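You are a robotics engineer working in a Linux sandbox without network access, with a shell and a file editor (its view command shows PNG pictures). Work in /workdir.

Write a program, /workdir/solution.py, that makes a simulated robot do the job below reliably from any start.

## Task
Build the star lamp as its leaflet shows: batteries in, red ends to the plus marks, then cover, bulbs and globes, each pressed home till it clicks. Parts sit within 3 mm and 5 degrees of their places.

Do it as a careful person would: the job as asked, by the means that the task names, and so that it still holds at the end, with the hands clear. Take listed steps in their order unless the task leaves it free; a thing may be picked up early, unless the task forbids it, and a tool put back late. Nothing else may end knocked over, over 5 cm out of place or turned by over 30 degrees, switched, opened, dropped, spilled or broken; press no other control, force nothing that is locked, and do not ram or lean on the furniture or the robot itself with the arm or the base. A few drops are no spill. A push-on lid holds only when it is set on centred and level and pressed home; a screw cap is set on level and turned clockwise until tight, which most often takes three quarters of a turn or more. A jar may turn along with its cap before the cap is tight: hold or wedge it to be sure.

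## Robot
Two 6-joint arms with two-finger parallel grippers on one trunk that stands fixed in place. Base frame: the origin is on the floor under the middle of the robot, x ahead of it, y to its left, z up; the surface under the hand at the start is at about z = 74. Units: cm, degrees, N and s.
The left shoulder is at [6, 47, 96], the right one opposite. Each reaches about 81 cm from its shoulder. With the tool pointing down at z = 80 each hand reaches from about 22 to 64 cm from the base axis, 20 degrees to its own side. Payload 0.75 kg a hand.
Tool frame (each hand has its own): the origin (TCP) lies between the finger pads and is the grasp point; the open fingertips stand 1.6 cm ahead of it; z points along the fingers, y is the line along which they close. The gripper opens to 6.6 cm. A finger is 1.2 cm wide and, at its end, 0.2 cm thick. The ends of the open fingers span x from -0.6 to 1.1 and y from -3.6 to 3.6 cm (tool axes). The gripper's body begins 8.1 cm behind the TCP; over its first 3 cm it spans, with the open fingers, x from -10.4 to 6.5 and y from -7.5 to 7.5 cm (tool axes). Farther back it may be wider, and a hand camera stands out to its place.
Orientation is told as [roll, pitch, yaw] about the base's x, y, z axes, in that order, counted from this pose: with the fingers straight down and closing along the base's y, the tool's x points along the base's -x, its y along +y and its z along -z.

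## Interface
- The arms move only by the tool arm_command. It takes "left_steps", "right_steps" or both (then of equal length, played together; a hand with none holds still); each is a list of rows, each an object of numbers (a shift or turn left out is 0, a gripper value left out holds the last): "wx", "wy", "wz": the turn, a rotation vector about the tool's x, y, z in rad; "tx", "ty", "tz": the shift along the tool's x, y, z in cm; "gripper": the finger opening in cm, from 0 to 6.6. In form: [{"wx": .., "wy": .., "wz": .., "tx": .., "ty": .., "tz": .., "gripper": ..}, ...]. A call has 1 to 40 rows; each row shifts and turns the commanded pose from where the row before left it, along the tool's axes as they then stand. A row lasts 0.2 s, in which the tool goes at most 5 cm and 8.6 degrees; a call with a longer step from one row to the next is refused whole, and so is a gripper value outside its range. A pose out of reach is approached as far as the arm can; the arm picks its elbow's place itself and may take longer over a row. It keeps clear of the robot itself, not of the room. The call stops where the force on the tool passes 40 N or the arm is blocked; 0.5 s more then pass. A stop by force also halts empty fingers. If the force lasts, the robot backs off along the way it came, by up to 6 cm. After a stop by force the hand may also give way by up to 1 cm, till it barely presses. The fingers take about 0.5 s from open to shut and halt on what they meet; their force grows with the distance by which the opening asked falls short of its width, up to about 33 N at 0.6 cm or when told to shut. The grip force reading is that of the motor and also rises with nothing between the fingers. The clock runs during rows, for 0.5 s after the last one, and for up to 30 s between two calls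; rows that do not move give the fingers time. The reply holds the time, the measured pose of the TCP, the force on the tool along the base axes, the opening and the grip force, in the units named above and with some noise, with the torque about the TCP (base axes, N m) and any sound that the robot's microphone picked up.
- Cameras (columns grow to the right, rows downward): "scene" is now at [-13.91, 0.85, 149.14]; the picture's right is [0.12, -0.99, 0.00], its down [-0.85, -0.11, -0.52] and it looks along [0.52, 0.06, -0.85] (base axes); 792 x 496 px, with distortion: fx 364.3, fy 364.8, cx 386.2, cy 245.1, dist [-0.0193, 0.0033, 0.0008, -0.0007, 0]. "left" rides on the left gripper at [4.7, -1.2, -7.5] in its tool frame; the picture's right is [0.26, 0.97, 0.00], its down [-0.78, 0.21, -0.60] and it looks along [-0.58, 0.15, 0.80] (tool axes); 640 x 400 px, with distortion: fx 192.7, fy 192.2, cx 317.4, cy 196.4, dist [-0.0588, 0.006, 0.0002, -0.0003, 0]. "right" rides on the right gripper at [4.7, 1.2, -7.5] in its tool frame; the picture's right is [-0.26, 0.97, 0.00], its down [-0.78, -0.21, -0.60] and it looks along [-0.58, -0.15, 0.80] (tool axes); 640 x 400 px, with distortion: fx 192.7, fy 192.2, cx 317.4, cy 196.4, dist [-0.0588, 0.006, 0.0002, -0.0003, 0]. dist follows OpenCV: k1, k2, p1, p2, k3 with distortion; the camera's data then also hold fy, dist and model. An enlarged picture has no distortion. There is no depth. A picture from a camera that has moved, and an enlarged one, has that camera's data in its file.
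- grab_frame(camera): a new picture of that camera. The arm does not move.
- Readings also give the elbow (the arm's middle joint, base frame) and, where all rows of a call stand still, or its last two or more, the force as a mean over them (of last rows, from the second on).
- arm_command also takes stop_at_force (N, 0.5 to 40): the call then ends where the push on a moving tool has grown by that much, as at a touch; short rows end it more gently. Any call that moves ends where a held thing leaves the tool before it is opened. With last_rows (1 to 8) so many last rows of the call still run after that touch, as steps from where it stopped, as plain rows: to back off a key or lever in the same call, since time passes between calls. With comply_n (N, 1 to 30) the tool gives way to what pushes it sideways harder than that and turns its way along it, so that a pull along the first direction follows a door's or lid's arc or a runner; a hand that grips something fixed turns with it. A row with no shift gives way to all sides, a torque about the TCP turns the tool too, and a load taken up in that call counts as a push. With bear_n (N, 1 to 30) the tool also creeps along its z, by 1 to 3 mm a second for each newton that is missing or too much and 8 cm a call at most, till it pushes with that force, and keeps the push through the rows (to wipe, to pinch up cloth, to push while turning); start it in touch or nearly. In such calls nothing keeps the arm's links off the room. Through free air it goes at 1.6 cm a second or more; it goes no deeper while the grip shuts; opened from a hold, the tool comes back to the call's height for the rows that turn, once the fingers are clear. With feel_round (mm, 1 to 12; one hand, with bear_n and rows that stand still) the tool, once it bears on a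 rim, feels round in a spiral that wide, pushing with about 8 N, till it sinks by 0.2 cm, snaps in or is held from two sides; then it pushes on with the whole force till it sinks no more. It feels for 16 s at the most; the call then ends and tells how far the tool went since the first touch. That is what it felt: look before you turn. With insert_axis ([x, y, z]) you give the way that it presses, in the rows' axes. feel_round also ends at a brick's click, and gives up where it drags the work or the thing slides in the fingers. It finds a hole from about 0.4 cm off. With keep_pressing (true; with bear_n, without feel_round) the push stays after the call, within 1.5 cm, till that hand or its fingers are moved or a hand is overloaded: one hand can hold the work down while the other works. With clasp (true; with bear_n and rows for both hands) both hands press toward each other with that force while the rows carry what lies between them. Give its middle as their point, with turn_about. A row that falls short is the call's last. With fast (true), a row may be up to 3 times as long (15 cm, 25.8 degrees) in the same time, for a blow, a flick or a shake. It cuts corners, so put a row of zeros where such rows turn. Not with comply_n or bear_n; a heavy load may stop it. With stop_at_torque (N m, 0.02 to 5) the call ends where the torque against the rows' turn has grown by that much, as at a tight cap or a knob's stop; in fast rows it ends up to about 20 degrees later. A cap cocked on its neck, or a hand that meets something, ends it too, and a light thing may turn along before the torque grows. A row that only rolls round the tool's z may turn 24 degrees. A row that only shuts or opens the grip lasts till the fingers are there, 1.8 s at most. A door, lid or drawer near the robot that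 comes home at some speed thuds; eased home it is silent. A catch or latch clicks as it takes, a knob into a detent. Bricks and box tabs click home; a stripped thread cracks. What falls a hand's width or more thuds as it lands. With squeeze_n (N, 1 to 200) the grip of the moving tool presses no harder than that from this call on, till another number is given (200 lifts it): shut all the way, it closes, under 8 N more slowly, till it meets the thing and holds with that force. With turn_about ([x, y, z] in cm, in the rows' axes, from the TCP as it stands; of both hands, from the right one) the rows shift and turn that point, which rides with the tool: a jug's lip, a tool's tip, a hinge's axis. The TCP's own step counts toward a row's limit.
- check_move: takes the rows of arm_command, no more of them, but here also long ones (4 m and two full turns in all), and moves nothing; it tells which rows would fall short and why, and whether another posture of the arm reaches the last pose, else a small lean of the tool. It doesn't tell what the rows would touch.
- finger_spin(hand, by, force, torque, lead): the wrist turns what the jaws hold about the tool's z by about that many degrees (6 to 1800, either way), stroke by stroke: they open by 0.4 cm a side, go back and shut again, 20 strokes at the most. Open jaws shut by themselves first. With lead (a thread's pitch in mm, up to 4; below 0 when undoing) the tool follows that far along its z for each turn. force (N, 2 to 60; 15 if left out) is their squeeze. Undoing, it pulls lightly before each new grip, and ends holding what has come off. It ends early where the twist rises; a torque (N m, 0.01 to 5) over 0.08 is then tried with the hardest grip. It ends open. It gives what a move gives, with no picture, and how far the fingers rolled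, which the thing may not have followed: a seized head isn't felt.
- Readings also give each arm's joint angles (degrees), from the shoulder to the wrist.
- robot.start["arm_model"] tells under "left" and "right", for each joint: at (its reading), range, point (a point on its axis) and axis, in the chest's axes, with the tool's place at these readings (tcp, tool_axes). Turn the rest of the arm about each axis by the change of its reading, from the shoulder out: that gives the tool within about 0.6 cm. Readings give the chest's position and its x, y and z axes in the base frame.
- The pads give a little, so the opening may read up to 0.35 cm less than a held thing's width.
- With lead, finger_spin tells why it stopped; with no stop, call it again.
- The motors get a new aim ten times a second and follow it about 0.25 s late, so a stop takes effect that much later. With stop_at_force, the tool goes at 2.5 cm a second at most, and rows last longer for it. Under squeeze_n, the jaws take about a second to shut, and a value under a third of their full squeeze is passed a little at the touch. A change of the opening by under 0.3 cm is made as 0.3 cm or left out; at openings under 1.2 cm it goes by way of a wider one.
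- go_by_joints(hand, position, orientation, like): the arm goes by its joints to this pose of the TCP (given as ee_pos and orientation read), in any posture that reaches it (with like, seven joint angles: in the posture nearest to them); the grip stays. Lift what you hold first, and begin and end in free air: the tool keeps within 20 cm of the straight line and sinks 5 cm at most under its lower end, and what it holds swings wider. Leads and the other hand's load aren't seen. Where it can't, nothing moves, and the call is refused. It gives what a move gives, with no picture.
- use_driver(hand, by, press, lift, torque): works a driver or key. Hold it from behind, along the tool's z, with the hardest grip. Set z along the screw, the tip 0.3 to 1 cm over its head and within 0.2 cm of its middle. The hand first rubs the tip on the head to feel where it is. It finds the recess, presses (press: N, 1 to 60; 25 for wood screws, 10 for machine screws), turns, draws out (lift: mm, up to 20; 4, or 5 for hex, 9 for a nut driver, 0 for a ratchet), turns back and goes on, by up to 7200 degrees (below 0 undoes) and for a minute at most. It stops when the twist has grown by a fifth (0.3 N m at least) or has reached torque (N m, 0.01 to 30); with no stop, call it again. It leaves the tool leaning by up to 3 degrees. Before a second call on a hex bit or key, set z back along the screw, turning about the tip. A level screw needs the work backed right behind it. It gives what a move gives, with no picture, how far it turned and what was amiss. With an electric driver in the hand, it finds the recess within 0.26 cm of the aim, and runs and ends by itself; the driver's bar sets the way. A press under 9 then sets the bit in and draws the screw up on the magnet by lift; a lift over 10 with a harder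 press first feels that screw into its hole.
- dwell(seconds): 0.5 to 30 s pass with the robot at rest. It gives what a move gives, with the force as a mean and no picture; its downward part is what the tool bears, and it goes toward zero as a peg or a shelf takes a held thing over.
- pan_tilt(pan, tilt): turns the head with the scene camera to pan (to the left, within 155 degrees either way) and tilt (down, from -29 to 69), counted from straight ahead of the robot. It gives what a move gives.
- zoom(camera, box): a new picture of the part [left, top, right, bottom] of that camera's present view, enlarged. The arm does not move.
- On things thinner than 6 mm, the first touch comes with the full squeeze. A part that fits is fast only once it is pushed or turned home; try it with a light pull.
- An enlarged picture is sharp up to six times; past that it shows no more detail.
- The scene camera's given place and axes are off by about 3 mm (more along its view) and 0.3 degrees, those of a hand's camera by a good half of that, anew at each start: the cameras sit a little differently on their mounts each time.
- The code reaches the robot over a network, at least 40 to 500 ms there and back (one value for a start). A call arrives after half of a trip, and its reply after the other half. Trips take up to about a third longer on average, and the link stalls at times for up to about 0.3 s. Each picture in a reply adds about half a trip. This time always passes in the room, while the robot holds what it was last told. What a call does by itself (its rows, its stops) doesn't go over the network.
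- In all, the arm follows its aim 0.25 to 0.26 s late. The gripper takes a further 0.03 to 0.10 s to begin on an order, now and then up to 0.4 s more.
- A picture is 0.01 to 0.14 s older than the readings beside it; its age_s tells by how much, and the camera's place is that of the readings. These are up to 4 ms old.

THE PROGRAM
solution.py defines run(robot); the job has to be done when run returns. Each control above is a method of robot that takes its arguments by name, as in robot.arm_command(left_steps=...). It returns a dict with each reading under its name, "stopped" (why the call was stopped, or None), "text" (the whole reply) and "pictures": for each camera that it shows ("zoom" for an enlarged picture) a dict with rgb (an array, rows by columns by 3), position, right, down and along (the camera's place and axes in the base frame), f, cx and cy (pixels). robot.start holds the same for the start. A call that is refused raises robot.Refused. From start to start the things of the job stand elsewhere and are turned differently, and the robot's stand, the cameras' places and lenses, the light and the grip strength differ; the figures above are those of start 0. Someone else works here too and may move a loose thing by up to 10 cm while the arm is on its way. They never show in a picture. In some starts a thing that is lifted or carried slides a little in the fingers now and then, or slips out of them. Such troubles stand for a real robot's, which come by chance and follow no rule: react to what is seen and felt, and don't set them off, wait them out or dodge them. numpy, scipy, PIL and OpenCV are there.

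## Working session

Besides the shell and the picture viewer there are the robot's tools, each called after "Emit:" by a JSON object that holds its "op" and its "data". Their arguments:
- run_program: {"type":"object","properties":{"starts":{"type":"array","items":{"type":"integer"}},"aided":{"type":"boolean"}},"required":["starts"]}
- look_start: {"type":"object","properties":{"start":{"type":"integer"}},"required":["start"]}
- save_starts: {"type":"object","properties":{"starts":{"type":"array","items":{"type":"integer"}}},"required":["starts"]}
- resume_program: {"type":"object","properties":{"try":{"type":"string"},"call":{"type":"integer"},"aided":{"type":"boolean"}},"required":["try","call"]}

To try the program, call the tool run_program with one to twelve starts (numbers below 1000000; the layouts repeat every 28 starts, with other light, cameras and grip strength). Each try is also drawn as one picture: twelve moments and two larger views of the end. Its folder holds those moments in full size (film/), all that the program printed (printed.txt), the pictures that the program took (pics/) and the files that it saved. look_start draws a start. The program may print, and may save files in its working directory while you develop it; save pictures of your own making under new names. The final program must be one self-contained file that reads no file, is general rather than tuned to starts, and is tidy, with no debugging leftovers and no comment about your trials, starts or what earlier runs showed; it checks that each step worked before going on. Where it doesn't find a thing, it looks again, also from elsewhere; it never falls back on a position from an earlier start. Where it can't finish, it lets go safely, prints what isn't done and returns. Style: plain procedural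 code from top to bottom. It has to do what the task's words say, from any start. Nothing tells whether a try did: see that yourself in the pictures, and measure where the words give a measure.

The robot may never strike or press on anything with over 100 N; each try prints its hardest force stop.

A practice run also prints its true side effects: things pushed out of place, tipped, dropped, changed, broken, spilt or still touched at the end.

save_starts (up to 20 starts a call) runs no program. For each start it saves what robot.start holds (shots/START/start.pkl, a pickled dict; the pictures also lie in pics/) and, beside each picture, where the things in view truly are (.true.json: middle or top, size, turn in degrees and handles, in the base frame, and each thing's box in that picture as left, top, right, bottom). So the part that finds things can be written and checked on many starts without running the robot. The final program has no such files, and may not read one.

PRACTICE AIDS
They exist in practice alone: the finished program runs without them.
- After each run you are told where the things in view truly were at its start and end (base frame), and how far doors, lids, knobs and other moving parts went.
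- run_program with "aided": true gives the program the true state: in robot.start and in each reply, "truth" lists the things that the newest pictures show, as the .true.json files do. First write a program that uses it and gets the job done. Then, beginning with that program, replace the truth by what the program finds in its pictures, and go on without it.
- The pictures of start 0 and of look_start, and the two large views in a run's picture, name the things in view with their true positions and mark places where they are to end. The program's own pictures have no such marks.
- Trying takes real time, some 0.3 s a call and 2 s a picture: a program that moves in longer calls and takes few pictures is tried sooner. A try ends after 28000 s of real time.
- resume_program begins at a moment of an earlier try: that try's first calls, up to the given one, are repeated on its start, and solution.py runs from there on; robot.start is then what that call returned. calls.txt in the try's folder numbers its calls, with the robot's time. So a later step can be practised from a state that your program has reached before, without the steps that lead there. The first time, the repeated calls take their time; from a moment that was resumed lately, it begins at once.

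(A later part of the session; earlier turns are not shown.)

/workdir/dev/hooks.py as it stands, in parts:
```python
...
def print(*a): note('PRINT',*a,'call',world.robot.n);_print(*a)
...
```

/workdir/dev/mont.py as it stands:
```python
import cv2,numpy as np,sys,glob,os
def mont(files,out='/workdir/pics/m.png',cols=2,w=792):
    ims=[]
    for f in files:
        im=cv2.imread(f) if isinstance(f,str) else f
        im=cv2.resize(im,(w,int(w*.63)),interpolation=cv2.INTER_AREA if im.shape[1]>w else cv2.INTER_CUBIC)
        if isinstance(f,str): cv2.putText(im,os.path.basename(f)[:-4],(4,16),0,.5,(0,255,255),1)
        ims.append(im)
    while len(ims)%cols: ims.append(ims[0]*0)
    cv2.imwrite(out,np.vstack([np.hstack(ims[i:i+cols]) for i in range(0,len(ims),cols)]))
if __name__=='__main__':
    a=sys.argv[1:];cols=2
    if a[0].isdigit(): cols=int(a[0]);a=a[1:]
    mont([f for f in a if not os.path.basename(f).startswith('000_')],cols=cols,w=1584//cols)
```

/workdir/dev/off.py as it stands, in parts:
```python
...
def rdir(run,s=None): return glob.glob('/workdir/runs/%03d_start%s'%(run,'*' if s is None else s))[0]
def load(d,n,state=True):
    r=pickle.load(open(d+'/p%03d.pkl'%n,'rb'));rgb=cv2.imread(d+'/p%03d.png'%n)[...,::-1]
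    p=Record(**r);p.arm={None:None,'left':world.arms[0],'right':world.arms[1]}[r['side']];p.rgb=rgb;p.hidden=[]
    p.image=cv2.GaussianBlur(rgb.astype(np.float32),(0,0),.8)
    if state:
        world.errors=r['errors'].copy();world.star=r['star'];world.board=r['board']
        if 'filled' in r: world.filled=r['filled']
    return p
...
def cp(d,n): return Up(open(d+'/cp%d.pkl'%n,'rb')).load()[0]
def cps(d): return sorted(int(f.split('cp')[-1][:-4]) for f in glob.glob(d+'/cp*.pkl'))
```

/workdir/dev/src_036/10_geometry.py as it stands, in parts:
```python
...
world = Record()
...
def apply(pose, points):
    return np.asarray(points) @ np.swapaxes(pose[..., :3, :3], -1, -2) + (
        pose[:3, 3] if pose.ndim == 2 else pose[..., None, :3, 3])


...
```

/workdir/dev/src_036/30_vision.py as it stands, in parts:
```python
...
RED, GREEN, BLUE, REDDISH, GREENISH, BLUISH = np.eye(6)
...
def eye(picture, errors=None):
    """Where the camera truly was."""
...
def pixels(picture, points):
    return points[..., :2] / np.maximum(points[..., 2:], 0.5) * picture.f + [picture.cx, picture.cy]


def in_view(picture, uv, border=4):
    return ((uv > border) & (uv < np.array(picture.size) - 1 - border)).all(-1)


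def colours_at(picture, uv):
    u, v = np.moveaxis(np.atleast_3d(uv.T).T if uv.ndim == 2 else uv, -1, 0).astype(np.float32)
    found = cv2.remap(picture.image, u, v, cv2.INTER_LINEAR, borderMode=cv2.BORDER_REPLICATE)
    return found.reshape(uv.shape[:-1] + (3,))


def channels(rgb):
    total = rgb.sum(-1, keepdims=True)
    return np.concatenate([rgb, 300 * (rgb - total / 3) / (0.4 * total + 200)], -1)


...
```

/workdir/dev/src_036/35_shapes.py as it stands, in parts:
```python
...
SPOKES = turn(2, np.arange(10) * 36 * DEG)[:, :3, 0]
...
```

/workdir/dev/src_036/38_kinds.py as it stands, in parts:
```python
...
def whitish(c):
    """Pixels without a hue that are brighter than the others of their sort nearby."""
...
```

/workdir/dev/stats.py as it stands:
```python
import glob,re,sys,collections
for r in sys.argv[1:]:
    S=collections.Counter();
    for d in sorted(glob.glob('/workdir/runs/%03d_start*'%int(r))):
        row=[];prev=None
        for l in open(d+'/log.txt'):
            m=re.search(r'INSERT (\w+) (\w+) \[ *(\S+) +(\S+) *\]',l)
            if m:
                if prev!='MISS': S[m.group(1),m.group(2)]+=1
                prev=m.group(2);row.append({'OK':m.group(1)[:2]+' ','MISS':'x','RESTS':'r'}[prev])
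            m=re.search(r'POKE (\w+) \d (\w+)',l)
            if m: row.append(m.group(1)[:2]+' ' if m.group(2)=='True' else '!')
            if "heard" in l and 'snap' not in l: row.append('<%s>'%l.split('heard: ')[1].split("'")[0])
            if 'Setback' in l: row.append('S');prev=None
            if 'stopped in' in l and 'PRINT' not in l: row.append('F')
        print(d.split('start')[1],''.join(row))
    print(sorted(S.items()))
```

Emit:
{"op": "run_program", "data": {"starts": [113,116,125,126,127,128,129,130,131,133,136,137]}}

```text
start 113: the program ran to its end; ended at 1206 s after 697 calls; force stops 0; side effects: none; picture: runs/036_start113/film.png
truly, at the start (base frame, cm): marquee star middle [56.1, 0.0, 76.7], turned -90.0 degrees; green battery middle [40.0, -14.0, 75.6], turned 83.0 degrees; green battery middle [22.9, -8.4, 74.7], turned 10.0 degrees; battery cover middle [49.2, -31.9, 75.9], turned -132.0 degrees; amber bulb middle [35.1, 19.5, 74.6], turned -119.0 degrees; amber bulb middle [40.0, 32.5, 75.5], turned -27.0 degrees; amber bulb middle [42.5, 20.0, 75.5], turned 122.0 degrees; amber bulb middle [49.8, 35.2, 75.5], turned -33.0 degrees; amber bulb middle [50.8, 29.5, 75.5], turned -20.0 degrees; white globe middle [56.8, 23.8, 76.7], turned 163.0 degrees; white globe middle [68.1, 24.0, 76.7], turned -37.0 degrees; white globe middle [56.1, -23.5, 76.7], turned -172.0 degrees; white globe middle [70.6, -29.0, 76.7], turned -170.0 degrees; white globe middle [64.1, -35.8, 76.7], turned 28.0 degrees; star lamp board middle [56.2, 0.0, 74.9], turned -90.0 degrees
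truly, at the end (base frame, cm): marquee star middle [52.2, -1.2, 76.7], turned -97.0 degrees; green battery middle [49.8, -0.9, 76.5], turned -97.0 degrees; battery cover middle [51.0, -1.0, 78.3], turned 83.0 degrees; amber bulb middle [54.4, 6.2, 79.1], turned 95.0 degrees; amber bulb middle [45.2, 4.4, 79.1], turned -120.0 degrees; amber bulb middle [52.6, -8.9, 79.1], turned 101.0 degrees; amber bulb middle [44.0, -4.9, 79.1], turned -154.0 degrees; white globe middle [54.4, 6.2, 79.5], turned 70.0 degrees; white globe middle [45.2, 4.4, 79.5], turned -45.0 degrees; white globe middle [52.6, -8.9, 79.5], turned 115.0 degrees; white globe middle [59.0, -2.0, 79.5], turned -140.0 degrees; white globe middle [44.0, -4.9, 79.5], turned 91.0 degrees
Setback: the bulb does not go in.
Setback: the globe is not where it was.
The lamp is built: every part has clicked home.

start 116: the program ran to its end; ended at 1004 s after 589 calls; force stops 0; side effects: none; picture: runs/036_start116/film.png
truly, at the start (base frame, cm): marquee star middle [56.1, 0.0, 76.7], turned -90.0 degrees; green battery middle [29.9, -20.6, 74.7], turned 0.0 degrees; green battery middle [26.3, -0.1, 74.7], turned 46.0 degrees; battery cover middle [48.7, -30.8, 75.9], turned -99.0 degrees; amber bulb middle [43.7, 30.7, 75.5], turned 55.0 degrees; amber bulb middle [47.9, 36.6, 75.5], turned -11.0 degrees; amber bulb middle [43.7, 24.9, 75.5], turned -158.0 degrees; amber bulb middle [42.3, 27.7, 75.5], turned 7.0 degrees; amber bulb middle [50.7, 29.2, 75.5], turned -35.0 degrees; white globe middle [56.7, 33.5, 76.7], turned 58.0 degrees; white globe middle [55.8, 21.9, 76.7], turned -145.0 degrees; white globe middle [67.3, -31.4, 76.7], turned 31.0 degrees; white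 globe middle [60.3, -32.7, 76.7], turned -35.0 degrees; white globe middle [56.8, -24.1, 76.7], turned -124.0 degrees; star lamp board middle [56.2, 0.0, 74.9], turned -90.0 degrees
truly, at the end (base frame, cm): marquee star middle [51.6, 1.2, 76.7], turned -81.0 degrees; green battery middle [49.1, 0.8, 76.4], turned -81.0 degrees; green battery middle [51.7, 1.2, 76.4], turned -80.0 degrees; battery cover middle [50.4, 1.0, 78.3], turned 99.0 degrees; amber bulb middle [51.6, 8.9, 79.1], turned 148.0 degrees; amber bulb middle [44.8, -4.7, 79.1], turned 161.0 degrees; amber bulb middle [54.1, -6.1, 79.1], turned -158.0 degrees; white globe middle [51.6, 8.9, 79.5], turned -137.0 degrees; white globe middle [43.3, 4.6, 79.5], turned -15.0 degrees; white globe middle [58.3, 2.3, 79.5], turned 160.0 degrees; white globe middle [44.8, -4.7, 79.5], turned 26.0 degrees; white globe middle [54.1, -6.1, 79.5], turned 135.0 degrees
The lamp is built: every part has clicked home.

start 125: the program ran to its end; ended at 1689 s after 900 calls; force stops 0; side effects: none; picture: runs/036_start125/film.png
truly, at the start (base frame, cm): marquee star middle [56.1, 0.0, 76.7], turned -90.0 degrees; green battery middle [38.2, -16.5, 75.4], turned -180.0 degrees; green battery middle [46.3, -35.7, 75.6], turned -38.0 degrees; battery cover middle [50.9, -24.2, 75.9], turned -176.0 degrees; amber bulb middle [37.6, -8.0, 74.6], turned 83.0 degrees; amber bulb middle [46.4, 33.4, 75.5], turned -68.0 degrees; amber bulb middle [41.4, 36.1, 75.5], turned 70.0 degrees; amber bulb middle [43.0, 26.2, 75.5], turned 11.0 degrees; amber bulb middle [45.7, 20.7, 75.5], turned -118.0 degrees; white globe middle [51.3, 31.1, 76.7], turned -118.0 degrees; white globe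 middle [61.4, 35.6, 76.7], turned 12.0 degrees; white globe middle [68.4, -23.3, 76.7], turned 27.0 degrees; white globe middle [61.0, -22.9, 76.7], turned 115.0 degrees; white globe middle [70.6, 9.8, 76.7], turned -82.0 degrees; star lamp board middle [56.2, 0.0, 74.9], turned -90.0 degrees
truly, at the end (base frame, cm): marquee star middle [51.6, -1.8, 76.7], turned -90.0 degrees; green battery middle [51.7, -1.8, 76.5], turned -91.0 degrees; green battery middle [49.2, -1.8, 76.5], turned -91.0 degrees; battery cover middle [50.4, -1.8, 78.3], turned 90.0 degrees; amber bulb middle [52.9, -9.4, 79.1], turned -102.0 degrees; amber bulb middle [44.0, 3.0, 79.1], turned 43.0 degrees; amber bulb middle [43.9, -6.4, 79.1], turned -149.0 degrees; amber bulb middle [58.4, -1.8, 79.1], turned -166.0 degrees; white globe middle [53.0, 5.8, 79.5], turned 106.0 degrees; white globe middle [44.0, 3.0, 79.5], turned 3.0 degrees; white globe middle [52.9, -9.4, 79.5], turned 66.0 degrees; white globe middle [43.9, -6.4, 79.5], turned 172.0 degrees; white globe middle [58.4, -1.8, 79.5], turned 144.0 degrees
Setback: the globe is not where it was.
Setback: the globe is not where it was.
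Setback: no loose globe is to be seen.
Setback: the globe is not where it was.
Setback: the globe is not where it was.
Setback: the globe is not where it was.
Setback: no loose globe is to be seen.
Setback: the globe is not where it was.
Setback: no loose globe is to be seen.
The lamp is built: every part has clicked home.

start 126: the program ran to its end; ended at 1087 s after 664 calls; force stops 0; side effects: none; picture: runs/036_start126/film.png
truly, at the start (base frame, cm): marquee star middle [56.1, 0.0, 76.7], turned -90.0 degrees; green battery middle [33.8, -19.5, 74.7], turned 2.0 degrees; green battery middle [47.2, -24.5, 75.6], turned -60.0 degrees; battery cover middle [50.8, -35.9, 75.9], turned -81.0 degrees; amber bulb middle [40.7, 27.1, 75.5], turned 64.0 degrees; amber bulb middle [40.2, 36.3, 75.5], turned -15.0 degrees; amber bulb middle [50.9, 22.8, 75.5], turned -1.0 degrees; amber bulb middle [46.5, 37.8, 75.5], turned 42.0 degrees; amber bulb middle [26.2, 21.9, 74.6], turned -162.0 degrees; white globe middle [56.9, 16.1, 76.7], turned 14.0 degrees; white globe middle [53.4, 34.9, 76.7], turned 57.0 degrees; white globe middle [64.5, -20.0, 76.7], turned 176.0 degrees; white globe middle [71.2, -24.3, 76.7], turned 100.0 degrees; white globe middle [67.7, -31.0, 76.7], turned 130.0 degrees; star lamp board middle [56.2, 0.0, 74.9], turned -90.0 degrees
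truly, at the end (base frame, cm): marquee star middle [52.1, 0.3, 76.7], turned -90.0 degrees; green battery middle [52.2, 0.3, 76.4], turned -89.0 degrees; green battery middle [49.6, 0.3, 76.4], turned -90.0 degrees; battery cover middle [50.9, 0.3, 78.3], turned 90.0 degrees; amber bulb middle [58.9, 0.3, 79.1], turned 124.0 degrees; amber bulb middle [44.5, 5.1, 79.1], turned 30.0 degrees; amber bulb middle [53.5, 7.9, 79.1], turned 27.0 degrees; amber bulb middle [53.3, -7.3, 79.1], turned -154.0 degrees; white globe middle [53.5, 7.9, 79.5], turned -67.0 degrees; white globe middle [44.5, 5.1, 79.5], turned -154.0 degrees; white globe middle [44.4, -4.3, 79.5], turned -159.0 degrees; white globe middle [58.9, 0.3, 79.5], turned -126.0 degrees; white globe middle [53.3, -7.3, 79.5], turned 128.0 degrees
Setback: the bulb is not where it was.
Setback: the globe cannot be set in as it is held.
Setback: the globe cannot be set in as it is held.
The lamp is built: every part has clicked home.

start 127: the program ran to its end; ended at 1085 s after 636 calls; force stops 0; side effects: none; picture: runs/036_start127/film.png
truly, at the start (base frame, cm): marquee star middle [61.1, -5.0, 76.7], turned -90.0 degrees; green battery middle [33.2, -19.9, 74.7], turned -2.0 degrees; green battery middle [47.2, -40.7, 75.6], turned -15.0 degrees; battery cover middle [44.8, -29.3, 75.9], turned -104.0 degrees; amber bulb middle [47.4, 27.0, 75.5], turned -148.0 degrees; amber bulb middle [33.6, 18.3, 74.6], turned -133.0 degrees; amber bulb middle [56.1, 33.1, 75.5], turned 73.0 degrees; amber bulb middle [41.6, 17.0, 74.6], turned -47.0 degrees; amber bulb middle [50.7, 26.8, 75.5], turned 43.0 degrees; white globe middle [64.5, 25.2, 76.7], turned -84.0 degrees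; white globe middle [71.9, 21.2, 76.7], turned -150.0 degrees; white globe middle [76.7, -36.0, 76.7], turned -13.0 degrees; white globe middle [59.9, -38.5, 76.7], turned -137.0 degrees; white globe middle [69.2, -38.6, 76.7], turned 28.0 degrees; star lamp board middle [61.2, -5.0, 74.9], turned -90.0 degrees
truly, at the end (base frame, cm): marquee star middle [56.9, -7.3, 76.7], turned -93.0 degrees; green battery middle [57.0, -7.3, 76.4], turned -92.0 degrees; green battery middle [54.4, -7.1, 76.4], turned -93.0 degrees; battery cover middle [55.7, -7.2, 78.3], turned 87.0 degrees; amber bulb middle [58.6, 0.2, 79.1], turned 73.0 degrees; amber bulb middle [49.5, -2.1, 79.1], turned 165.0 degrees; amber bulb middle [57.7, -15.0, 79.1], turned -101.0 degrees; amber bulb middle [63.7, -7.7, 79.1], turned -161.0 degrees; white globe middle [49.5, -2.1, 79.5], turned -103.0 degrees; white globe middle [58.6, 0.2, 79.5], turned -166.0 degrees; white globe middle [63.7, -7.7, 79.5], turned 36.0 degrees; white globe middle [49.0, -11.5, 79.5], turned -77.0 degrees; white globe middle [57.7, -15.0, 79.5], turned 74.0 degrees
The lamp is built: every part has clicked home.

start 128: the program ran to its end; ended at 1116 s after 687 calls; force stops 0; side effects: none; picture: runs/036_start128/film.png
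truly, at the start (base frame, cm): marquee star middle [56.1, -10.0, 76.7], turned -90.0 degrees; green battery middle [35.4, -21.8, 74.7], turned -41.0 degrees; green battery middle [50.2, -32.3, 75.6], turned -142.0 degrees; battery cover middle [44.5, -42.6, 75.9], turned 59.0 degrees; amber bulb middle [41.2, 11.9, 75.6], turned 163.0 degrees; amber bulb middle [38.1, 10.9, 74.6], turned -166.0 degrees; amber bulb middle [48.2, 6.1, 75.6], turned 72.0 degrees; amber bulb middle [50.6, 25.5, 75.5], turned -36.0 degrees; amber bulb middle [45.1, 21.0, 75.5], turned -90.0 degrees; white globe middle [65.2, 20.8, 76.7], turned 156.0 degrees; white globe middle [65.4, 5.9, 76.7], turned -105.0 degrees; white globe middle [66.1, -42.8, 76.7], turned 161.0 degrees; white globe middle [58.6, -42.2, 76.7], turned 33.0 degrees; white globe middle [68.8, -26.8, 76.7], turned -60.0 degrees; star lamp board middle [56.2, -10.0, 74.9], turned -90.0 degrees
truly, at the end (base frame, cm): marquee star middle [55.6, -10.1, 76.7], turned -90.0 degrees; green battery middle [55.7, -10.1, 76.5], turned -90.0 degrees; battery cover middle [54.4, -10.0, 78.3], turned -91.0 degrees; amber bulb middle [57.0, -2.5, 79.1], turned 86.0 degrees; amber bulb middle [62.4, -10.1, 79.1], turned -157.0 degrees; amber bulb middle [47.9, -14.7, 79.1], turned 176.0 degrees; amber bulb middle [48.0, -5.3, 79.1], turned 108.0 degrees; amber bulb middle [56.8, -17.7, 79.1], turned -67.0 degrees; white globe middle [48.0, -5.3, 79.5], turned 56.0 degrees; white globe middle [57.0, -2.5, 79.5], turned -127.0 degrees; white globe middle [56.8, -17.7, 79.5], turned 168.0 degrees; white globe middle [47.9, -14.7, 79.5], turned 111.0 degrees; white globe middle [62.4, -10.1, 79.5], turned -51.0 degrees
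Setback: the battery does not go in.
Setback: the bulb cannot be set in as it is held.
The lamp is built: every part has clicked home.

start 129: the program ran to its end; ended at 1081 s after 608 calls; force stops 0; side effects: none; picture: runs/036_start129/film.png
truly, at the start (base frame, cm): marquee star middle [56.1, -5.0, 76.7], turned -90.0 degrees; green battery middle [30.5, -14.5, 74.7], turned 145.0 degrees; green battery middle [46.5, -40.1, 75.6], turned 165.0 degrees; battery cover middle [40.3, -28.4, 75.9], turned 82.0 degrees; amber bulb middle [37.8, 20.0, 74.6], turned -159.0 degrees; amber bulb middle [49.6, 29.2, 75.5], turned 80.0 degrees; amber bulb middle [28.3, 10.5, 74.6], turned 50.0 degrees; amber bulb middle [40.5, 25.2, 75.5], turned 34.0 degrees; amber bulb middle [46.3, 26.5, 75.5], turned -80.0 degrees; white globe middle [61.2, 11.9, 76.7], turned -22.0 degrees; white globe middle [61.3, 24.0, 76.7], turned -56.0 degrees; white globe middle [56.5, -20.7, 76.7], turned 21.0 degrees; white globe middle [54.2, -36.1, 76.7], turned -65.0 degrees; white globe middle [60.5, -41.1, 76.7], turned -20.0 degrees; star lamp board middle [56.2, -5.0, 74.9], turned -90.0 degrees
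truly, at the end (base frame, cm): marquee star middle [51.9, -5.4, 76.7], turned -91.0 degrees; green battery middle [49.4, -5.4, 76.5], turned -91.0 degrees; green battery middle [52.0, -5.4, 76.5], turned -90.0 degrees; battery cover middle [50.7, -5.4, 78.3], turned -91.0 degrees; amber bulb middle [58.7, -5.5, 79.1], turned -99.0 degrees; amber bulb middle [44.3, -0.6, 79.1], turned -179.0 degrees; amber bulb middle [53.3, 2.2, 79.1], turned 63.0 degrees; amber bulb middle [44.2, -10.0, 79.1], turned 109.0 degrees; white globe middle [58.7, -5.5, 79.5], turned 121.0 degrees; white globe middle [53.3, 2.2, 79.5], turned -114.0 degrees; white globe middle [53.1, -13.0, 79.5], turned 63.0 degrees; white globe middle [44.3, -0.6, 79.5], turned -65.0 degrees; white globe middle [44.2, -10.0, 79.5], turned -119.0 degrees
The lamp is built: every part has clicked home.

start 130: the program ran to its end; ended at 1450 s after 795 calls; force stops 0; side effects: none; picture: runs/036_start130/film.png
truly, at the start (base frame, cm): marquee star middle [61.1, 5.0, 76.7], turned -90.0 degrees; green battery middle [33.4, -15.9, 74.7], turned 149.0 degrees; green battery middle [51.1, -20.5, 75.6], turned 175.0 degrees; battery cover middle [48.1, -28.4, 75.9], turned -163.0 degrees; amber bulb middle [51.9, 23.8, 75.5], turned -55.0 degrees; amber bulb middle [41.7, 24.3, 74.6], turned -112.0 degrees; amber bulb middle [36.7, 32.6, 74.6], turned 113.0 degrees; amber bulb middle [54.5, 33.7, 75.5], turned 33.0 degrees; amber bulb middle [44.4, 30.7, 75.5], turned 121.0 degrees; white globe middle [59.2, 24.2, 76.7], turned 127.0 degrees; white globe middle [75.2, 20.1, 76.7], turned 168.0 degrees; white globe middle [70.1, -28.4, 76.7], turned -58.0 degrees;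 white globe middle [61.1, -15.2, 76.7], turned -167.0 degrees; white globe middle [63.7, -27.6, 76.7], turned -172.0 degrees
truly, at the end (base frame, cm): marquee star middle [57.1, 6.3, 76.7], turned -80.0 degrees; green battery middle [57.2, 6.3, 76.4], turned -80.0 degrees; battery cover middle [56.0, 6.1, 78.3], turned 100.0 degrees; amber bulb middle [59.7, -1.0, 79.1], turned -161.0 degrees; amber bulb middle [63.8, 7.4, 79.1], turned 158.0 degrees; amber bulb middle [50.4, 0.3, 79.1], turned 166.0 degrees; amber bulb middle [48.8, 9.6, 79.1], turned -110.0 degrees; amber bulb middle [57.1, 14.0, 79.1], turned 77.0 degrees; white globe middle [48.8, 9.6, 79.5], turned -97.0 degrees; white globe middle [63.8, 7.4, 79.5], turned 126.0 degrees; white globe middle [59.7, -1.0, 79.5], turned -51.0 degrees; white globe middle [57.1, 14.0, 79.5], turned -4.0 degrees; white globe middle [50.4, 0.3, 79.5], turned -168.0 degrees
The lamp is built: every part has clicked home.

start 131: the program ran to its end; ended at 1217 s after 674 calls; force stops 0; side effects: none; picture: runs/036_start131/film.png
truly, at the start (base frame, cm): marquee star middle [56.1, 10.0, 76.7], turned -90.0 degrees; green battery middle [29.2, -9.9, 74.7], turned 142.0 degrees; green battery middle [49.7, -18.7, 75.6], turned -73.0 degrees; battery cover middle [46.7, -27.4, 75.9], turned -5.0 degrees; amber bulb middle [33.5, 3.9, 74.6], turned 170.0 degrees; amber bulb middle [49.8, 37.1, 75.5], turned -72.0 degrees; amber bulb middle [39.8, 28.2, 75.5], turned 36.0 degrees; amber bulb middle [41.6, 47.8, 75.5], turned -54.0 degrees; amber bulb middle [47.3, 46.9, 75.5], turned -40.0 degrees; white globe middle [64.4, 44.8, 76.7], turned 89.0 degrees; white globe middle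 [63.1, 39.2, 76.7], turned -1.0 degrees; white globe middle [60.9, -26.2, 76.7], turned 12.0 degrees; white globe middle [55.0, -26.2, 76.7], turned -83.0 degrees; white globe middle [65.3, -18.3, 76.7], turned -71.0 degrees; star lamp board middle [56.2, 10.0, 74.9], turned -90.0 degrees
truly, at the end (base frame, cm): marquee star middle [56.1, 9.9, 76.7], turned -91.0 degrees; green battery middle [56.2, 9.9, 76.4], turned -92.0 degrees; green battery middle [53.6, 10.0, 76.4], turned -91.0 degrees; battery cover middle [54.9, 10.0, 78.3], turned 89.0 degrees; amber bulb middle [48.4, 5.3, 79.1], turned 172.0 degrees; amber bulb middle [62.9, 9.8, 79.1], turned 87.0 degrees; amber bulb middle [57.3, 2.3, 79.1], turned -172.0 degrees; amber bulb middle [48.5, 14.7, 79.1], turned 178.0 degrees; amber bulb middle [57.5, 17.5, 79.1], turned 165.0 degrees; white globe middle [48.5, 14.7, 79.5], turned -62.0 degrees; white globe middle [57.5, 17.5, 79.5], turned -34.0 degrees; white globe middle [57.3, 2.3, 79.5], turned -6.0 degrees; white globe middle [48.4, 5.3, 79.5], turned -126.0 degrees; white globe middle [62.9, 9.8, 79.5], turned 40.0 degrees
The lamp is built: every part has clicked home.

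start 133: the program ran to its end; ended at 1047 s after 563 calls; force stops 0; side effects: none; picture: runs/036_start133/film.png
truly, at the start (base frame, cm): marquee star middle [56.1, 0.0, 76.7], turned -90.0 degrees; green battery middle [25.8, -1.4, 74.7], turned -157.0 degrees; green battery middle [49.7, -15.8, 75.6], turned 15.0 degrees; battery cover middle [43.9, -27.1, 75.9], turned 0.0 degrees; amber bulb middle [48.0, 37.6, 75.6], turned 2.0 degrees; amber bulb middle [49.4, 19.5, 75.5], turned -13.0 degrees; amber bulb middle [43.1, 18.5, 75.5], turned -41.0 degrees; amber bulb middle [42.7, 22.8, 75.6], turned 56.0 degrees; amber bulb middle [37.4, 34.2, 74.6], turned -145.0 degrees; white globe middle [53.3, 33.7, 76.7], turned -128.0 degrees; white globe middle [58.0, 16.8, 76.7], turned 57.0 degrees; white globe middle [57.0, -20.0, 76.7], turned -33.0 degrees; white globe middle [68.0, -29.4, 76.7], turned -73.0 degrees; white globe middle [68.0, -18.2, 76.7], turned 66.0 degrees; star lamp board middle [56.2, 0.0, 74.9], turned -90.0 degrees
truly, at the end (base frame, cm): marquee star middle [51.2, -0.6, 76.7], turned -89.0 degrees; green battery middle [48.7, -0.6, 76.4], turned -90.0 degrees; green battery middle [51.3, -0.6, 76.4], turned -89.0 degrees; battery cover middle [50.0, -0.6, 78.3], turned -89.0 degrees; amber bulb middle [43.5, 4.0, 79.1], turned 95.0 degrees; amber bulb middle [43.6, -5.4, 79.1], turned 153.0 degrees; amber bulb middle [58.0, -0.5, 79.1], turned 56.0 degrees; amber bulb middle [52.6, -8.1, 79.1], turned 114.0 degrees; amber bulb middle [52.3, 7.1, 79.1], turned -18.0 degrees; white globe middle [43.5, 4.0, 79.5], turned -47.0 degrees; white globe middle [52.3, 7.1, 79.5], turned 22.0 degrees;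 white globe middle [43.6, -5.4, 79.5], turned -122.0 degrees; white globe middle [52.6, -8.1, 79.5], turned -41.0 degrees; white globe middle [58.0, -0.5, 79.5], turned 83.0 degrees
The lamp is built: every part has clicked home.

start 136: the program ran to its end; ended at 1068 s after 616 calls; force stops 0; side effects: none; picture: runs/036_start136/film.png
truly, at the start (base frame, cm): marquee star middle [56.1, 0.0, 76.7], turned -90.0 degrees; green battery middle [40.5, -19.9, 75.6], turned -97.0 degrees; green battery middle [27.7, -8.2, 74.7], turned 66.0 degrees; battery cover middle [48.3, -34.2, 75.9], turned -94.0 degrees; amber bulb middle [48.0, 17.9, 75.5], turned -43.0 degrees; amber bulb middle [40.0, 31.2, 75.5], turned -51.0 degrees; amber bulb middle [30.3, 22.1, 74.6], turned 19.0 degrees; amber bulb middle [34.7, 36.0, 74.6], turned -18.0 degrees; amber bulb middle [48.0, 24.6, 75.5], turned -40.0 degrees; white globe middle [65.6, 34.4, 76.7], turned -116.0 degrees; white globe middle [61.9, 27.5, 76.7], turned -91.0 degrees; white globe middle [70.8, -26.1, 76.7], turned -34.0 degrees; white globe middle [61.0, -18.9, 76.7], turned -85.0 degrees; white globe middle [55.9, -28.2, 76.7], turned 179.0 degrees; star lamp board middle [56.2, 0.0, 74.9], turned -90.0 degrees
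truly, at the end (base frame, cm): marquee star middle [52.5, 2.3, 76.7], turned -83.0 degrees; green battery middle [52.5, 2.3, 76.4], turned -83.0 degrees; green battery middle [50.0, 2.0, 76.5], turned -82.0 degrees; battery cover middle [51.3, 2.1, 78.3], turned 97.0 degrees; amber bulb middle [59.2, 3.1, 79.1], turned 44.0 degrees; amber bulb middle [45.4, -3.3, 79.1], turned -147.0 degrees; amber bulb middle [44.3, 6.0, 79.1], turned -154.0 degrees; amber bulb middle [54.6, -5.1, 79.1], turned -147.0 degrees; amber bulb middle [52.8, 10.0, 79.1], turned 55.0 degrees; white globe middle [44.3, 6.0, 79.5], turned -150.0 degrees; white globe middle [52.8, 10.0, 79.5], turned -103.0 degrees; white globe middle [59.2, 3.1, 79.5], turned 140.0 degrees; white globe middle [54.6, -5.1, 79.5], turned -164.0 degrees; white globe middle [45.4, -3.3, 79.5], turned -85.0 degrees
The lamp is built: every part has clicked home.

start 137: the program ran to its end; ended at 1087 s after 563 calls; force stops 0; side effects: none; picture: runs/036_start137/film.png
truly, at the start (base frame, cm): marquee star middle [56.1, -5.0, 76.7], turned -90.0 degrees; green battery middle [32.9, -13.7, 74.7], turned -166.0 degrees; green battery middle [49.7, -24.0, 75.6], turned 90.0 degrees; battery cover middle [48.0, -32.7, 75.9], turned -138.0 degrees; amber bulb middle [40.7, 28.5, 75.5], turned -18.0 degrees; amber bulb middle [49.2, 31.4, 75.5], turned -24.0 degrees; amber bulb middle [34.7, 13.8, 74.6], turned -43.0 degrees; amber bulb middle [39.4, 12.2, 75.5], turned -66.0 degrees; amber bulb middle [46.0, 14.4, 75.5], turned 26.0 degrees; white globe middle [51.5, 26.6, 76.7], turned 100.0 degrees; white globe middle [69.0, 21.0, 76.7], turned -105.0 degrees; white globe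 middle [68.2, -27.9, 76.7], turned -58.0 degrees; white globe middle [64.6, -40.5, 76.7], turned -176.0 degrees; white globe middle [57.7, -30.5, 76.7], turned 11.0 degrees; star lamp board middle [56.2, -5.0, 74.9], turned -90.0 degrees
truly, at the end (base frame, cm): marquee star middle [54.9, -5.6, 76.7], turned -92.0 degrees; green battery middle [52.4, -5.5, 76.4], turned -91.0 degrees; green battery middle [55.0, -5.6, 76.4], turned -91.0 degrees; battery cover middle [53.7, -5.6, 78.3], turned 88.0 degrees; amber bulb middle [56.4, 2.0, 79.1], turned 95.0 degrees; amber bulb middle [61.7, -5.8, 79.1], turned -137.0 degrees; amber bulb middle [55.9, -13.2, 79.1], turned -127.0 degrees; amber bulb middle [47.3, -0.7, 79.1], turned 163.0 degrees; amber bulb middle [47.1, -10.1, 79.1], turned 158.0 degrees; white globe middle [47.3, -0.7, 79.5], turned 170.0 degrees; white globe middle [56.4, 2.0, 79.5], turned 177.0 degrees; white globe middle [61.7, -5.8, 79.5], turned -53.0 degrees; white globe middle [55.9, -13.2, 79.5], turned 120.0 degrees; white globe middle [47.1, -10.1, 79.5], turned 98.0 degrees
Setback: the cover is not where it was.
The lamp is built: every part has clicked home.
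```

```bash
cd /workdir; python dev/stats.py 36; d=runs/036_start125; t=$(grep -m1 "Setback" $d/log.txt | awk '{print $1}'); awk -v a=$t '$1>=a-30' $d/log.txt | sed -E 's/ +/ /g; s/\[ /[/g' | grep 'PLAN\|PRINT\|parts\|LAID\|INSERT' | uniq -f1 | cut -c1-130
```

```text
113 ba ba co xxxxxxSxxbu bu xbu xxbu xxbu gl Sxxgl xgl gl gl 
116 rba ba co bu bu bu bu xxxxbu gl gl gl gl gl 
125 ba xba co bu bu bu bu bu gl gl Sgl gl SSSSSSSSgl 
126 ba ba co xxbu xxbu bu Sxbu xbu gl gl xgl gl SSgl 
127 ba ba rco bu xxbu xbu xbu rbu xgl gl xgl gl gl 
128 ba xxxxxxSrba co bu xbu Sxbu bu xbu xgl gl xgl gl xgl 
129 ba ba co bu xbu bu xbu xbu gl gl xgl rgl gl 
130 ba rba rco xxxxbu xxxxbu bu bu bu xgl gl gl xgl gl 
131 ba ba co bu bu xxbu xbu xxbu xxgl gl gl gl xgl 
133 rba ba rco bu bu bu bu bu gl xgl gl gl xgl 
136 rba rba rco xbu bu bu bu bu gl gl gl gl gl 
137 ba rba Sco bu bu bu bu bu rgl gl gl gl gl 
[(('battery', 'MISS'), 2), (('battery', 'OK'), 16), (('battery', 'RESTS'), 7), (('bulb', 'MISS'), 25), (('bulb', 'OK'), 35), (('bulb', 'RESTS'), 1), (('cover', 'OK'), 8), (('cover', 'RESTS'), 4), (('globe', 'MISS'), 15), (('globe', 'OK'), 43), (('globe', 'RESTS'), 2)]
 746 INSERT globe OK [-6.4 4.7] [0. 0.] call 402 left tilt 29
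 746 PLAN globe [67.87 -23.66 76.85] right call 421 cost 0.0 pitch 30 tilt 30 open 5.2
 761 PRINT Setback: the globe is not where it was. call 424
 769 parts [('gl', [61.4, -20.2])] unseen [0, 0, 0, 2]
 769 PLAN globe [61.43 -20.22 76.98] right call 433 cost 0.0 pitch 24 tilt 24 open 5.2
 825 INSERT globe OK [2.5 -7.6] [0. 0.] call 445 right tilt 23
 836 parts [] unseen [0, 0, 0, 2]
 836 parts [('gl', [51.4, 30.5]), ('gl', [63.7, 59.6])] unseen [0, 0, 0, 0]
 836 PLAN globe [51.38 30.5 76.95] left call 481 cost 0.0 pitch 30 tilt 30 open 5.2
 900 INSERT globe OK [2.5 7.6] [0. 0.] call 495 left tilt 29
 900 PLAN globe [63.67 59.63 75.55] left stop call 514 cost 2.5 pitch -54 tilt 37 open 5.2
 912 PRINT Setback: the globe is not where it was. call 517
 923 parts [] unseen [0, 0, 0, 1]
 1013 PRINT Setback: no loose globe is to be seen. call 564
 1020 parts [] unseen [0, 0, 0, 1]
 1072 parts [('gl', [57.7, 0.9])] unseen [0, 0, 0, 0]
 1072 PLAN globe [57.72 0.88 79.17] left stop call 597 cost 3.6 pitch 54 tilt 36 open 5.2
 1088 PRINT Setback: the globe is not where it was. call 600
 1096 parts [] unseen [0, 0, 0, 1]
 1096 parts [('gl', [63.9, 60.1])] unseen [0, 0, 0, 0]
 1096 PLAN globe [63.88 60.12 75.57] left stop call 621 cost 2.2 pitch -54 tilt 36 open 5.2
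 1114 PRINT Setback: the globe is not where it was. call 623
 1126 parts [] unseen [0, 0, 0, 1]
 1178 parts [('gl', [57.7, 0.9])] unseen [0, 0, 0, 0]
 1178 PLAN globe [57.7 0.87 79.18] left stop call 658 cost 3.9 pitch -48 tilt 43 open 5.2
 1194 PRINT Setback: the globe is not where it was. call 661
 1207 parts [] unseen [0, 0, 0, 1]
 1298 PRINT Setback: no loose globe is to be seen. call 708
 1306 parts [] unseen [0, 0, 0, 1]
 1358 parts [('gl', [38.6, 7.2])] unseen [0, 0, 0, 0]
 1358 PLAN globe [38.57 7.22 76.49] right stop call 741 cost 2.8 pitch 60 tilt 56 open 5.2
 1365 PRINT Setback: the globe is not where it was. call 743
 1377 parts [] unseen [0, 0, 0, 1]
 1467 PRINT Setback: no loose globe is to be seen. call 790
 1475 parts [] unseen [0, 0, 0, 1]
 1566 parts [('gl', [69.7, 9.2])] unseen [0, 0, 0, 0]
 1566 PLAN globe [69.73 9.24 76.99] left stop call 835 cost 4.7 pitch -54 tilt 54 open 5.2
 1624 LAID globe [30.2 -0.21 76.09]
 1624 PLAN globe [30.2 -0.21 76.09] right call 863 cost 0.2 pitch 36 tilt 36 open 5.2
 1678 INSERT globe OK [8. 0.] [0. 0.] call 877 right tilt 34
 1689 PRINT The lamp is built: every part has clicked home. call 900
```

```bash
cd /workdir; cat > /tmp/q.py <<'E'
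exec(open('/workdir/dev/off.py').read())
d=rdir(36,125);ims=[]
for f in sorted(glob.glob(d+'/p*.pkl')):
    r=pickle.load(open(f,'rb'))
    if 760<r['t']<770 or 940<r['t']<1013: print(f[-8:-4],'%.0f'%r['t'],r['side'],'%.0f'%r['f'],end='; ')
E
python /tmp/q.py; grep -m2 "parts" runs/036_start125/log.txt | cut -c1-400
```

```text
p084 761 right 679; p085 769 None 696; p086 769 None 1696; p087 769 None 1122; p088 769 None 1397; p089 769 None 1126; p090 769 None 1400; p091 769 None 1910; p136 948 right 309; p137 961 left 303; p138 974 right 309; p139 986 left 304; p140 996 right 307; p141 1004 left 308; p142 1013 right 306;    90 parts [('ba', [45.8, -35.9]), ('ba', [37.9, -16.7]), ('co', [50.4, -24.4]), ('bu', [45.5, 20.2]), ('bu', [41.3, 35.6]), ('bu', [46.2, 32.9]), ('bu', [42.9, 25.8]), ('bu', [37.3, -8.3]), ('gl', [67.9, -23.7]), ('gl', [60.5, -23.2]), ('gl', [61.1, 35.0])] unseen [0, 0, 0, 2]
  769 parts [('gl', [61.4, -20.2])] unseen [0, 0, 0, 2]
```

```bash
cd /workdir; cat > /tmp/q.py <<'E'
exec(open('/workdir/dev/off.py').read())
d=rdir(36,125);ims=[]
for n in (88,90,136):
    p=load(d,n);ims+=[np.ascontiguousarray(p.rgb[...,::-1]),cv2.cvtColor(whitish(channels(p.image)).astype(np.uint8)*255,cv2.COLOR_GRAY2BGR)]
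mont(ims,cols=2,w=700)
E
python /tmp/q.py
```

```text
(no output)
```

View /workdir/pics/m.png

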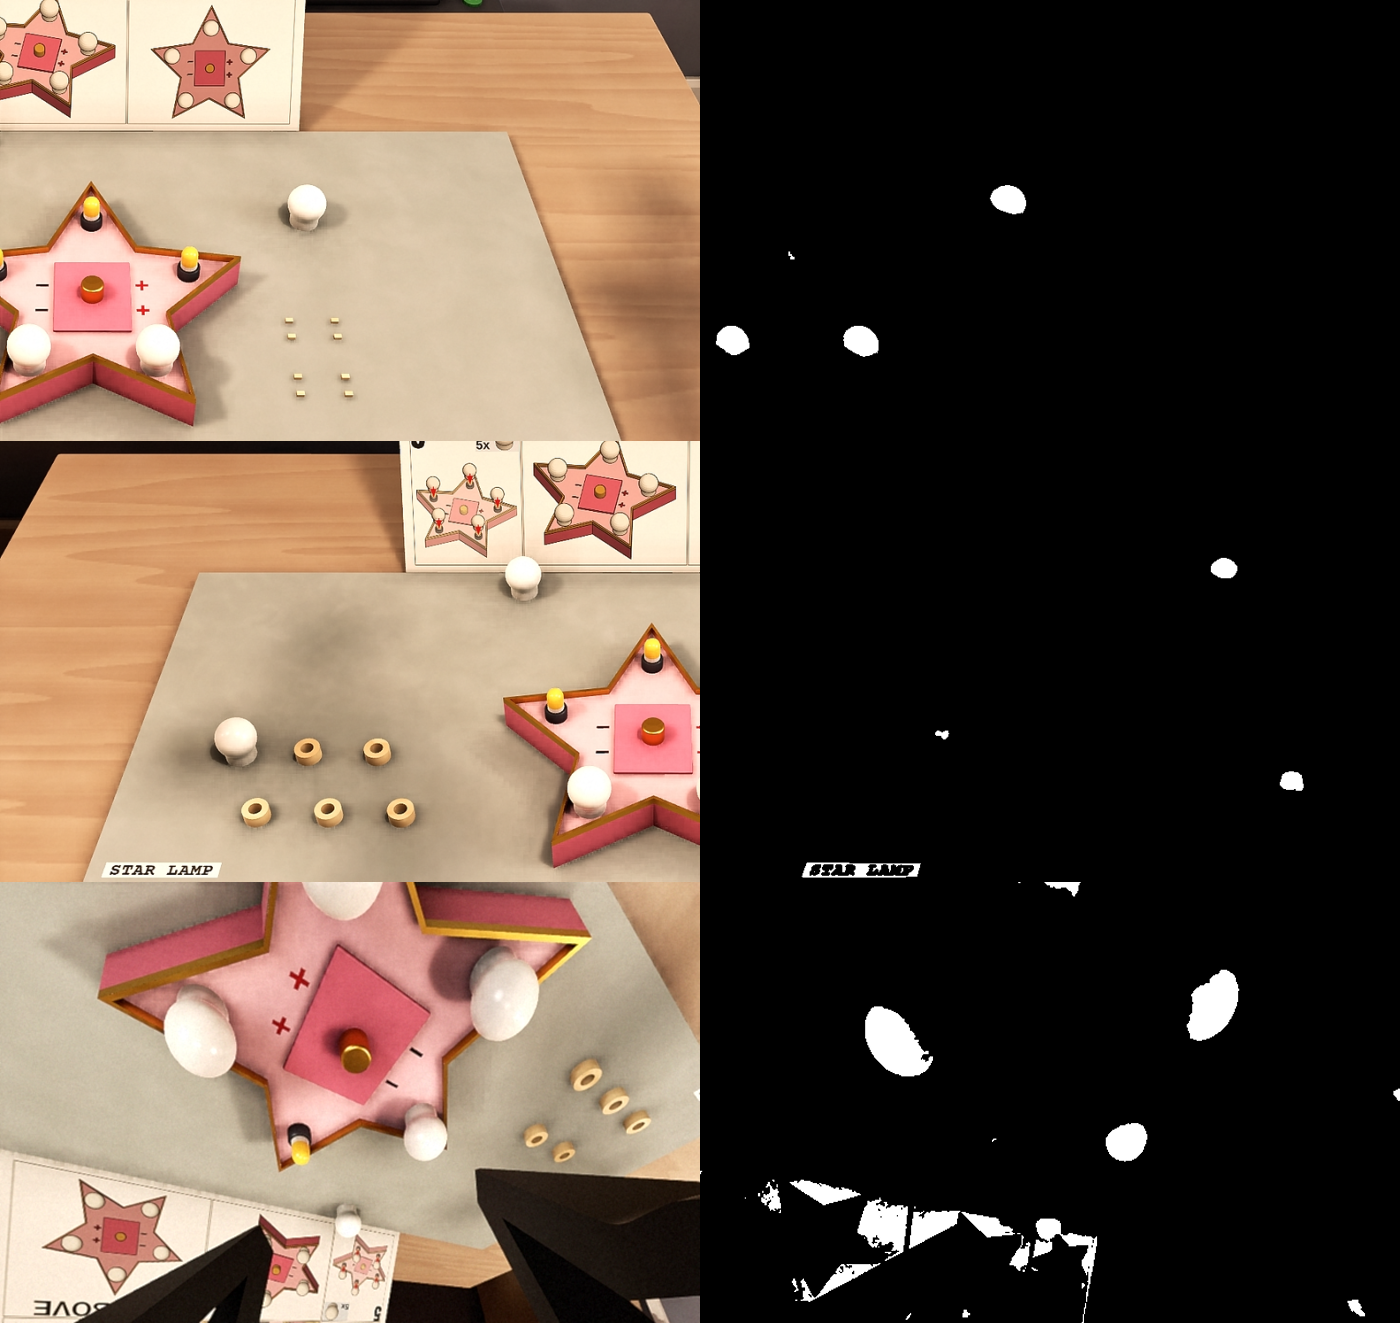

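```bash
cd /workdir; for d in runs/03[3-6]_start*; do echo -n "${d#runs/}:$(grep -m1 -o 'unseen.*' $d/log.txt | tr -d 'unse [],') "; done; echo; ls runs/036_start125 | grep -v "^p[0-9]\|^o[0-9]\|^cp"; cat runs/036_start125/printed.txt | head -3; cat dev/t_desc.py | head -20; ls shots | tr '\n' ' '
```

```text
033_start41:0000 033_start46:0000 033_start48:0000 033_start49:0000 033_start50:0000 033_start51:0000 033_start52:0000 033_start53:0000 033_start54:0000 033_start55:0000 033_start60:0000 033_start75:0000 034_start49:0000 034_start52:0000 034_start53:0000 034_start55:0000 034_start75:0000 035_start112:0000 035_start113:0000 035_start114:0000 035_start115:0000 035_start117:0000 035_start118:0000 035_start119:0000 035_start120:0000 035_start121:0000 035_start122:0000 035_start123:0000 035_start124:0000 036_start113:0000 036_start116:0000 036_start125:0002 036_start126:0000 036_start127:0000 036_start128:0000 036_start129:0000 036_start130:0000 036_start131:0000 036_start133:0000 036_start136:0000 036_start137:0000 
calls.txt
film
film.png
log.txt
pics
printed.txt
solution.py
Setback: the globe is not where it was.
Setback: the globe is not where it was.
Setback: no loose globe is to be seen.
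exec(open('/workdir/dev/off.py').read())
import re
def attempts(run,want,starts=()):
  for d in sorted(glob.glob('runs/%03d_start*'%run)):
    if starts and d.split('start')[1] not in starts: continue
    have=set(cps(d));k=0
    for l in open(d+'/log.txt'):
        if ' PLAN ' in l: k=0
        m=re.search(r'held p(\d+)',l)
        if m: pic=int(m[1])
        m=re.search(r'INSERT (\w+) (\w+).*call (\d+) (\w+) tilt (\d+)',l)
        if not m or m[1]!=want: continue
        n=int(m[3])+4;S=[];last=None
        while n in have:
            w=cp(d,n);a=[x for x in w['arms'] if x.side==m[4]][0];world.errors=w['errors']
            if w.get('H') is None: break
            P=tool(a)@w['P'].in_hand;kind=w['P'].kind;H=w['H']
            e=P[:3,3]+kind.lead*P[:3,2]*(kind.lead!=0)-H[:3,3]-kind.lead*UP
            r=unit(P[:2,3]-a.shoulder[:2]);t=np.array([-r[1],r[0]])*a.mirror[0]
            if a.width>w['P'].width+.2: break
0 1 10 11 12 13 14 15 16 17 18 19 2 20 21 22 23 24 25 26 27 28 29 3 4 5 6 7 8 9 
```

```bash
cd /workdir; cat > dev/t_cast.py <<'E'
exec(open('/workdir/dev/off.py').read())
import re
SETS=[]
for d in sorted(glob.glob('/workdir/runs/03[356]_start*')):
    if d.endswith('036_start113'): continue
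    l=next(x for x in open(d+'/log.txt') if ' parts ' in x);t=float(l.split()[0])
    ns=[]
    for n in range(12,40):
        r=pickle.load(open(d+'/p%03d.pkl'%n,'rb'))
        if r['side'] is None and abs(r['t']-t)<1.1: ns.append(n)
    ps=eval(l.split('parts')[1].split('unseen')[0])
    if d.endswith('125'): ps+=[('gl',[51.4,30.5]),('gl',[69.9,9.3])]
    fs=[pickle.load(open(d+'/p%03d.pkl'%n,'rb'))['f'] for n in ns]
    k=[i for i in range(len(ns)-3) if 1000<fs[i]<1300 and 1250<fs[i+1]<1560 and 1000<fs[i+2]<1300][0]
    SETS.append((d,ns[k:k+4],ps,t))
def state(d,t):
    w=cp(d,[c for c in cps(d) if c>40 and cp(d,c)['t']>t+1][0] if 0 else next(c for c in cps(d) if cp(d,c)['t']>t+1))
    return w
if __name__=='__main__':
  out=[]
  for d,ns,ps,t in SETS:
    w=state(d,t);B=[];G=[];out.append((d,ns,ps,w['board'],w['errors'],w['star']))
    for n in ns:
        p=load(d,n);world.board=w['board'];world.errors=w['errors']
        pts=apply(world.board,np.mgrid[-16:17:2,-39:40:2,0:1].reshape(3,-1).T);uv=pixels(p,apply(inv(eye(p)),pts));uv=uv[in_view(p,uv)]
        if len(uv): B.append(colours_at(p,uv))
        for k,xy in ps:
            if k=='gl':
                uv=pixels(p,apply(inv(eye(p)),np.r_[xy,world.board[2,3]+2.1]+SPOKES*.6))
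                if in_view(p,uv).all(): G.append(colours_at(p,uv).mean(0))
    b=np.median(np.vstack(B),0);G=np.array(G);c=channels(G);cb=channels(G/b*b.mean())
    print(d[-4:],b.round(),(b/b.mean()),'RG %.0f..%.0f B %.0f..%.0f'%(*np.percentile(c@(REDDISH-GREENISH),[0,100]),*np.percentile(c@BLUISH,[0,100])),'| RG %.0f..%.0f B %.0f..%.0f'%(*np.percentile(cb@(REDDISH-GREENISH),[0,100]),*np.percentile(cb@BLUISH,[0,100])),'blue %.2f'%(G[:,2].min()/b[2]))
  pickle.dump(out,open('/workdir/dev/tiles.pkl','wb'))
E
python dev/t_cast.py
```

```text
rt41 [213. 209. 192.] [1.04 1.02 0.94] RG -0..0 B -1..0 | RG -3..-3 B 8..10 blue 1.31
rt46 [167. 155. 135.] [1.09 1.02 0.89] RG 5..7 B -8..-6 | RG -6..-4 B 9..11 blue 1.55
rt48 [191. 181. 163.] [1.07 1.02 0.91] RG -0..1 B -2..-0 | RG -8..-7 B 11..13 blue 1.52
rt49 [172. 163. 146.] [1.07 1.02 0.91] RG 3..6 B -7..-4 | RG -5..-1 B 6..10 blue 1.45
rt50 [181. 169. 152.] [1.08 1.01 0.91] RG 1..3 B -5..-3 | RG -8..-6 B 9..11 blue 1.55
rt51 [194. 189. 172.] [1.05 1.02 0.93] RG -2..-2 B -1..-1 | RG -5..-5 B 10..11 blue 1.45
rt52 [173. 168. 152.] [1.05 1.02 0.93] RG -2..2 B -3..-1 | RG -6..-2 B 8..11 blue 1.47
rt53 [201. 185. 162.] [1.1  1.01 0.89] RG -0..5 B -6..-0 | RG -12..-7 B 11..18 blue 1.45
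rt54 [208. 197. 179.] [1.07 1.01 0.92] RG -0..0 B -1..-0 | RG -8..-8 B 12..13 blue 1.41
rt55 [148. 139. 123.] [1.08 1.02 0.9 ] RG 3..6 B -7..-5 | RG -6..-2 B 7..10 blue 1.50
rt60 [173. 165. 150.] [1.06 1.02 0.92] RG -1..2 B -2..-0 | RG -7..-5 B 9..12 blue 1.49
rt75 [188. 178. 156.] [1.08 1.02 0.9 ] RG 1..2 B -4..-3 | RG -7..-6 B 12..13 blue 1.55
t112 [209. 191. 164.] [1.11 1.02 0.87] RG -0..3 B -6..-1 | RG -13..-10 B 14..19 blue 1.44
t113 [155. 150. 137.] [1.05 1.02 0.93] RG 1..3 B -4..-3 | RG -4..-2 B 6..8 blue 1.49
t114 [185. 173. 156.] [1.08 1.01 0.91] RG 2..6 B -6..-2 | RG -8..-4 B 8..11 blue 1.44
t115 [198. 189. 174.] [1.06 1.01 0.93] RG -0..2 B -3..-0 | RG -7..-4 B 8..11 blue 1.41
t117 [172. 157. 129.] [1.13 1.03 0.85] RG 5..7 B -11..-10 | RG -8..-7 B 12..13 blue 1.61
t118 [192. 182. 167.] [1.06 1.01 0.93] RG 1..2 B -2..-2 | RG -7..-6 B 9..10 blue 1.48
t119 [221. 209. 180.] [1.09 1.03 0.89] RG -0..0 B -0..0 | RG -8..-8 B 18..18 blue 1.41
t120 [172. 160. 136.] [1.1  1.02 0.87] RG 3..6 B -8..-6 | RG -7..-4 B 11..14 blue 1.57
t121 [188. 186. 169.] [1.04 1.03 0.94] RG -0..0 B -1..-0 | RG -2..-2 B 9..10 blue 1.49
t122 [168. 161. 145.] [1.06 1.02 0.92] RG 1..4 B -6..-4 | RG -5..-2 B 6..9 blue 1.49
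t123 [167. 161. 142.] [1.07 1.02 0.91] RG -1..1 B -4..-3 | RG -6..-5 B 10..11 blue 1.59
t124 [176. 175. 160.] [1.04 1.03 0.94] RG -1..0 B -1..-0 | RG -3..-1 B 8..9 blue 1.51
t116 [190. 182. 163.] [1.07 1.02 0.91] RG 1..3 B -5..-3 | RG -6..-4 B 8..11 blue 1.46
t125 [210. 186. 156.] [1.14 1.01 0.85] RG 0..3 B -9..-2 | RG -17..-15 B 14..22 blue 1.48
t126 [172. 156. 134.] [1.12 1.01 0.87] RG 6..11 B -11..-8 | RG -8..-3 B 8..12 blue 1.45
t127 [199. 210. 199.] [0.98 1.04 0.98] RG -0..0 B -0..0 | RG 8..8 B 2..3 blue 1.28
t128 [188. 169. 145.] [1.13 1.01 0.87] RG 4..8 B -9..-6 | RG -12..-8 B 12..15 blue 1.56
t129 [172. 166. 150.] [1.06 1.02 0.92] RG -3..-2 B -1..-0 | RG -8..-7 B 11..12 blue 1.57
t130 [190. 184. 166.] [1.05 1.02 0.92] RG -0..2 B -3..-0 | RG -4..-3 B 9..12 blue 1.46
t131 [185. 177. 154.] [1.08 1.03 0.9 ] RG 1..2 B -4..-3 | RG -6..-5 B 12..13 blue 1.56
t133 [173. 165. 149.] [1.07 1.02 0.92] RG -0..3 B -5..-2 | RG -7..-4 B 7..10 blue 1.49
t136 [211. 194. 171.] [1.1  1.01 0.89] RG -0..0 B -2..-0 | RG -13..-13 B 15..17 blue 1.45
t137 [189. 182. 165.] [1.06 1.02 0.93] RG -2..2 B -3..0 | RG -7..-3 B 8..12 blue 1.43
```

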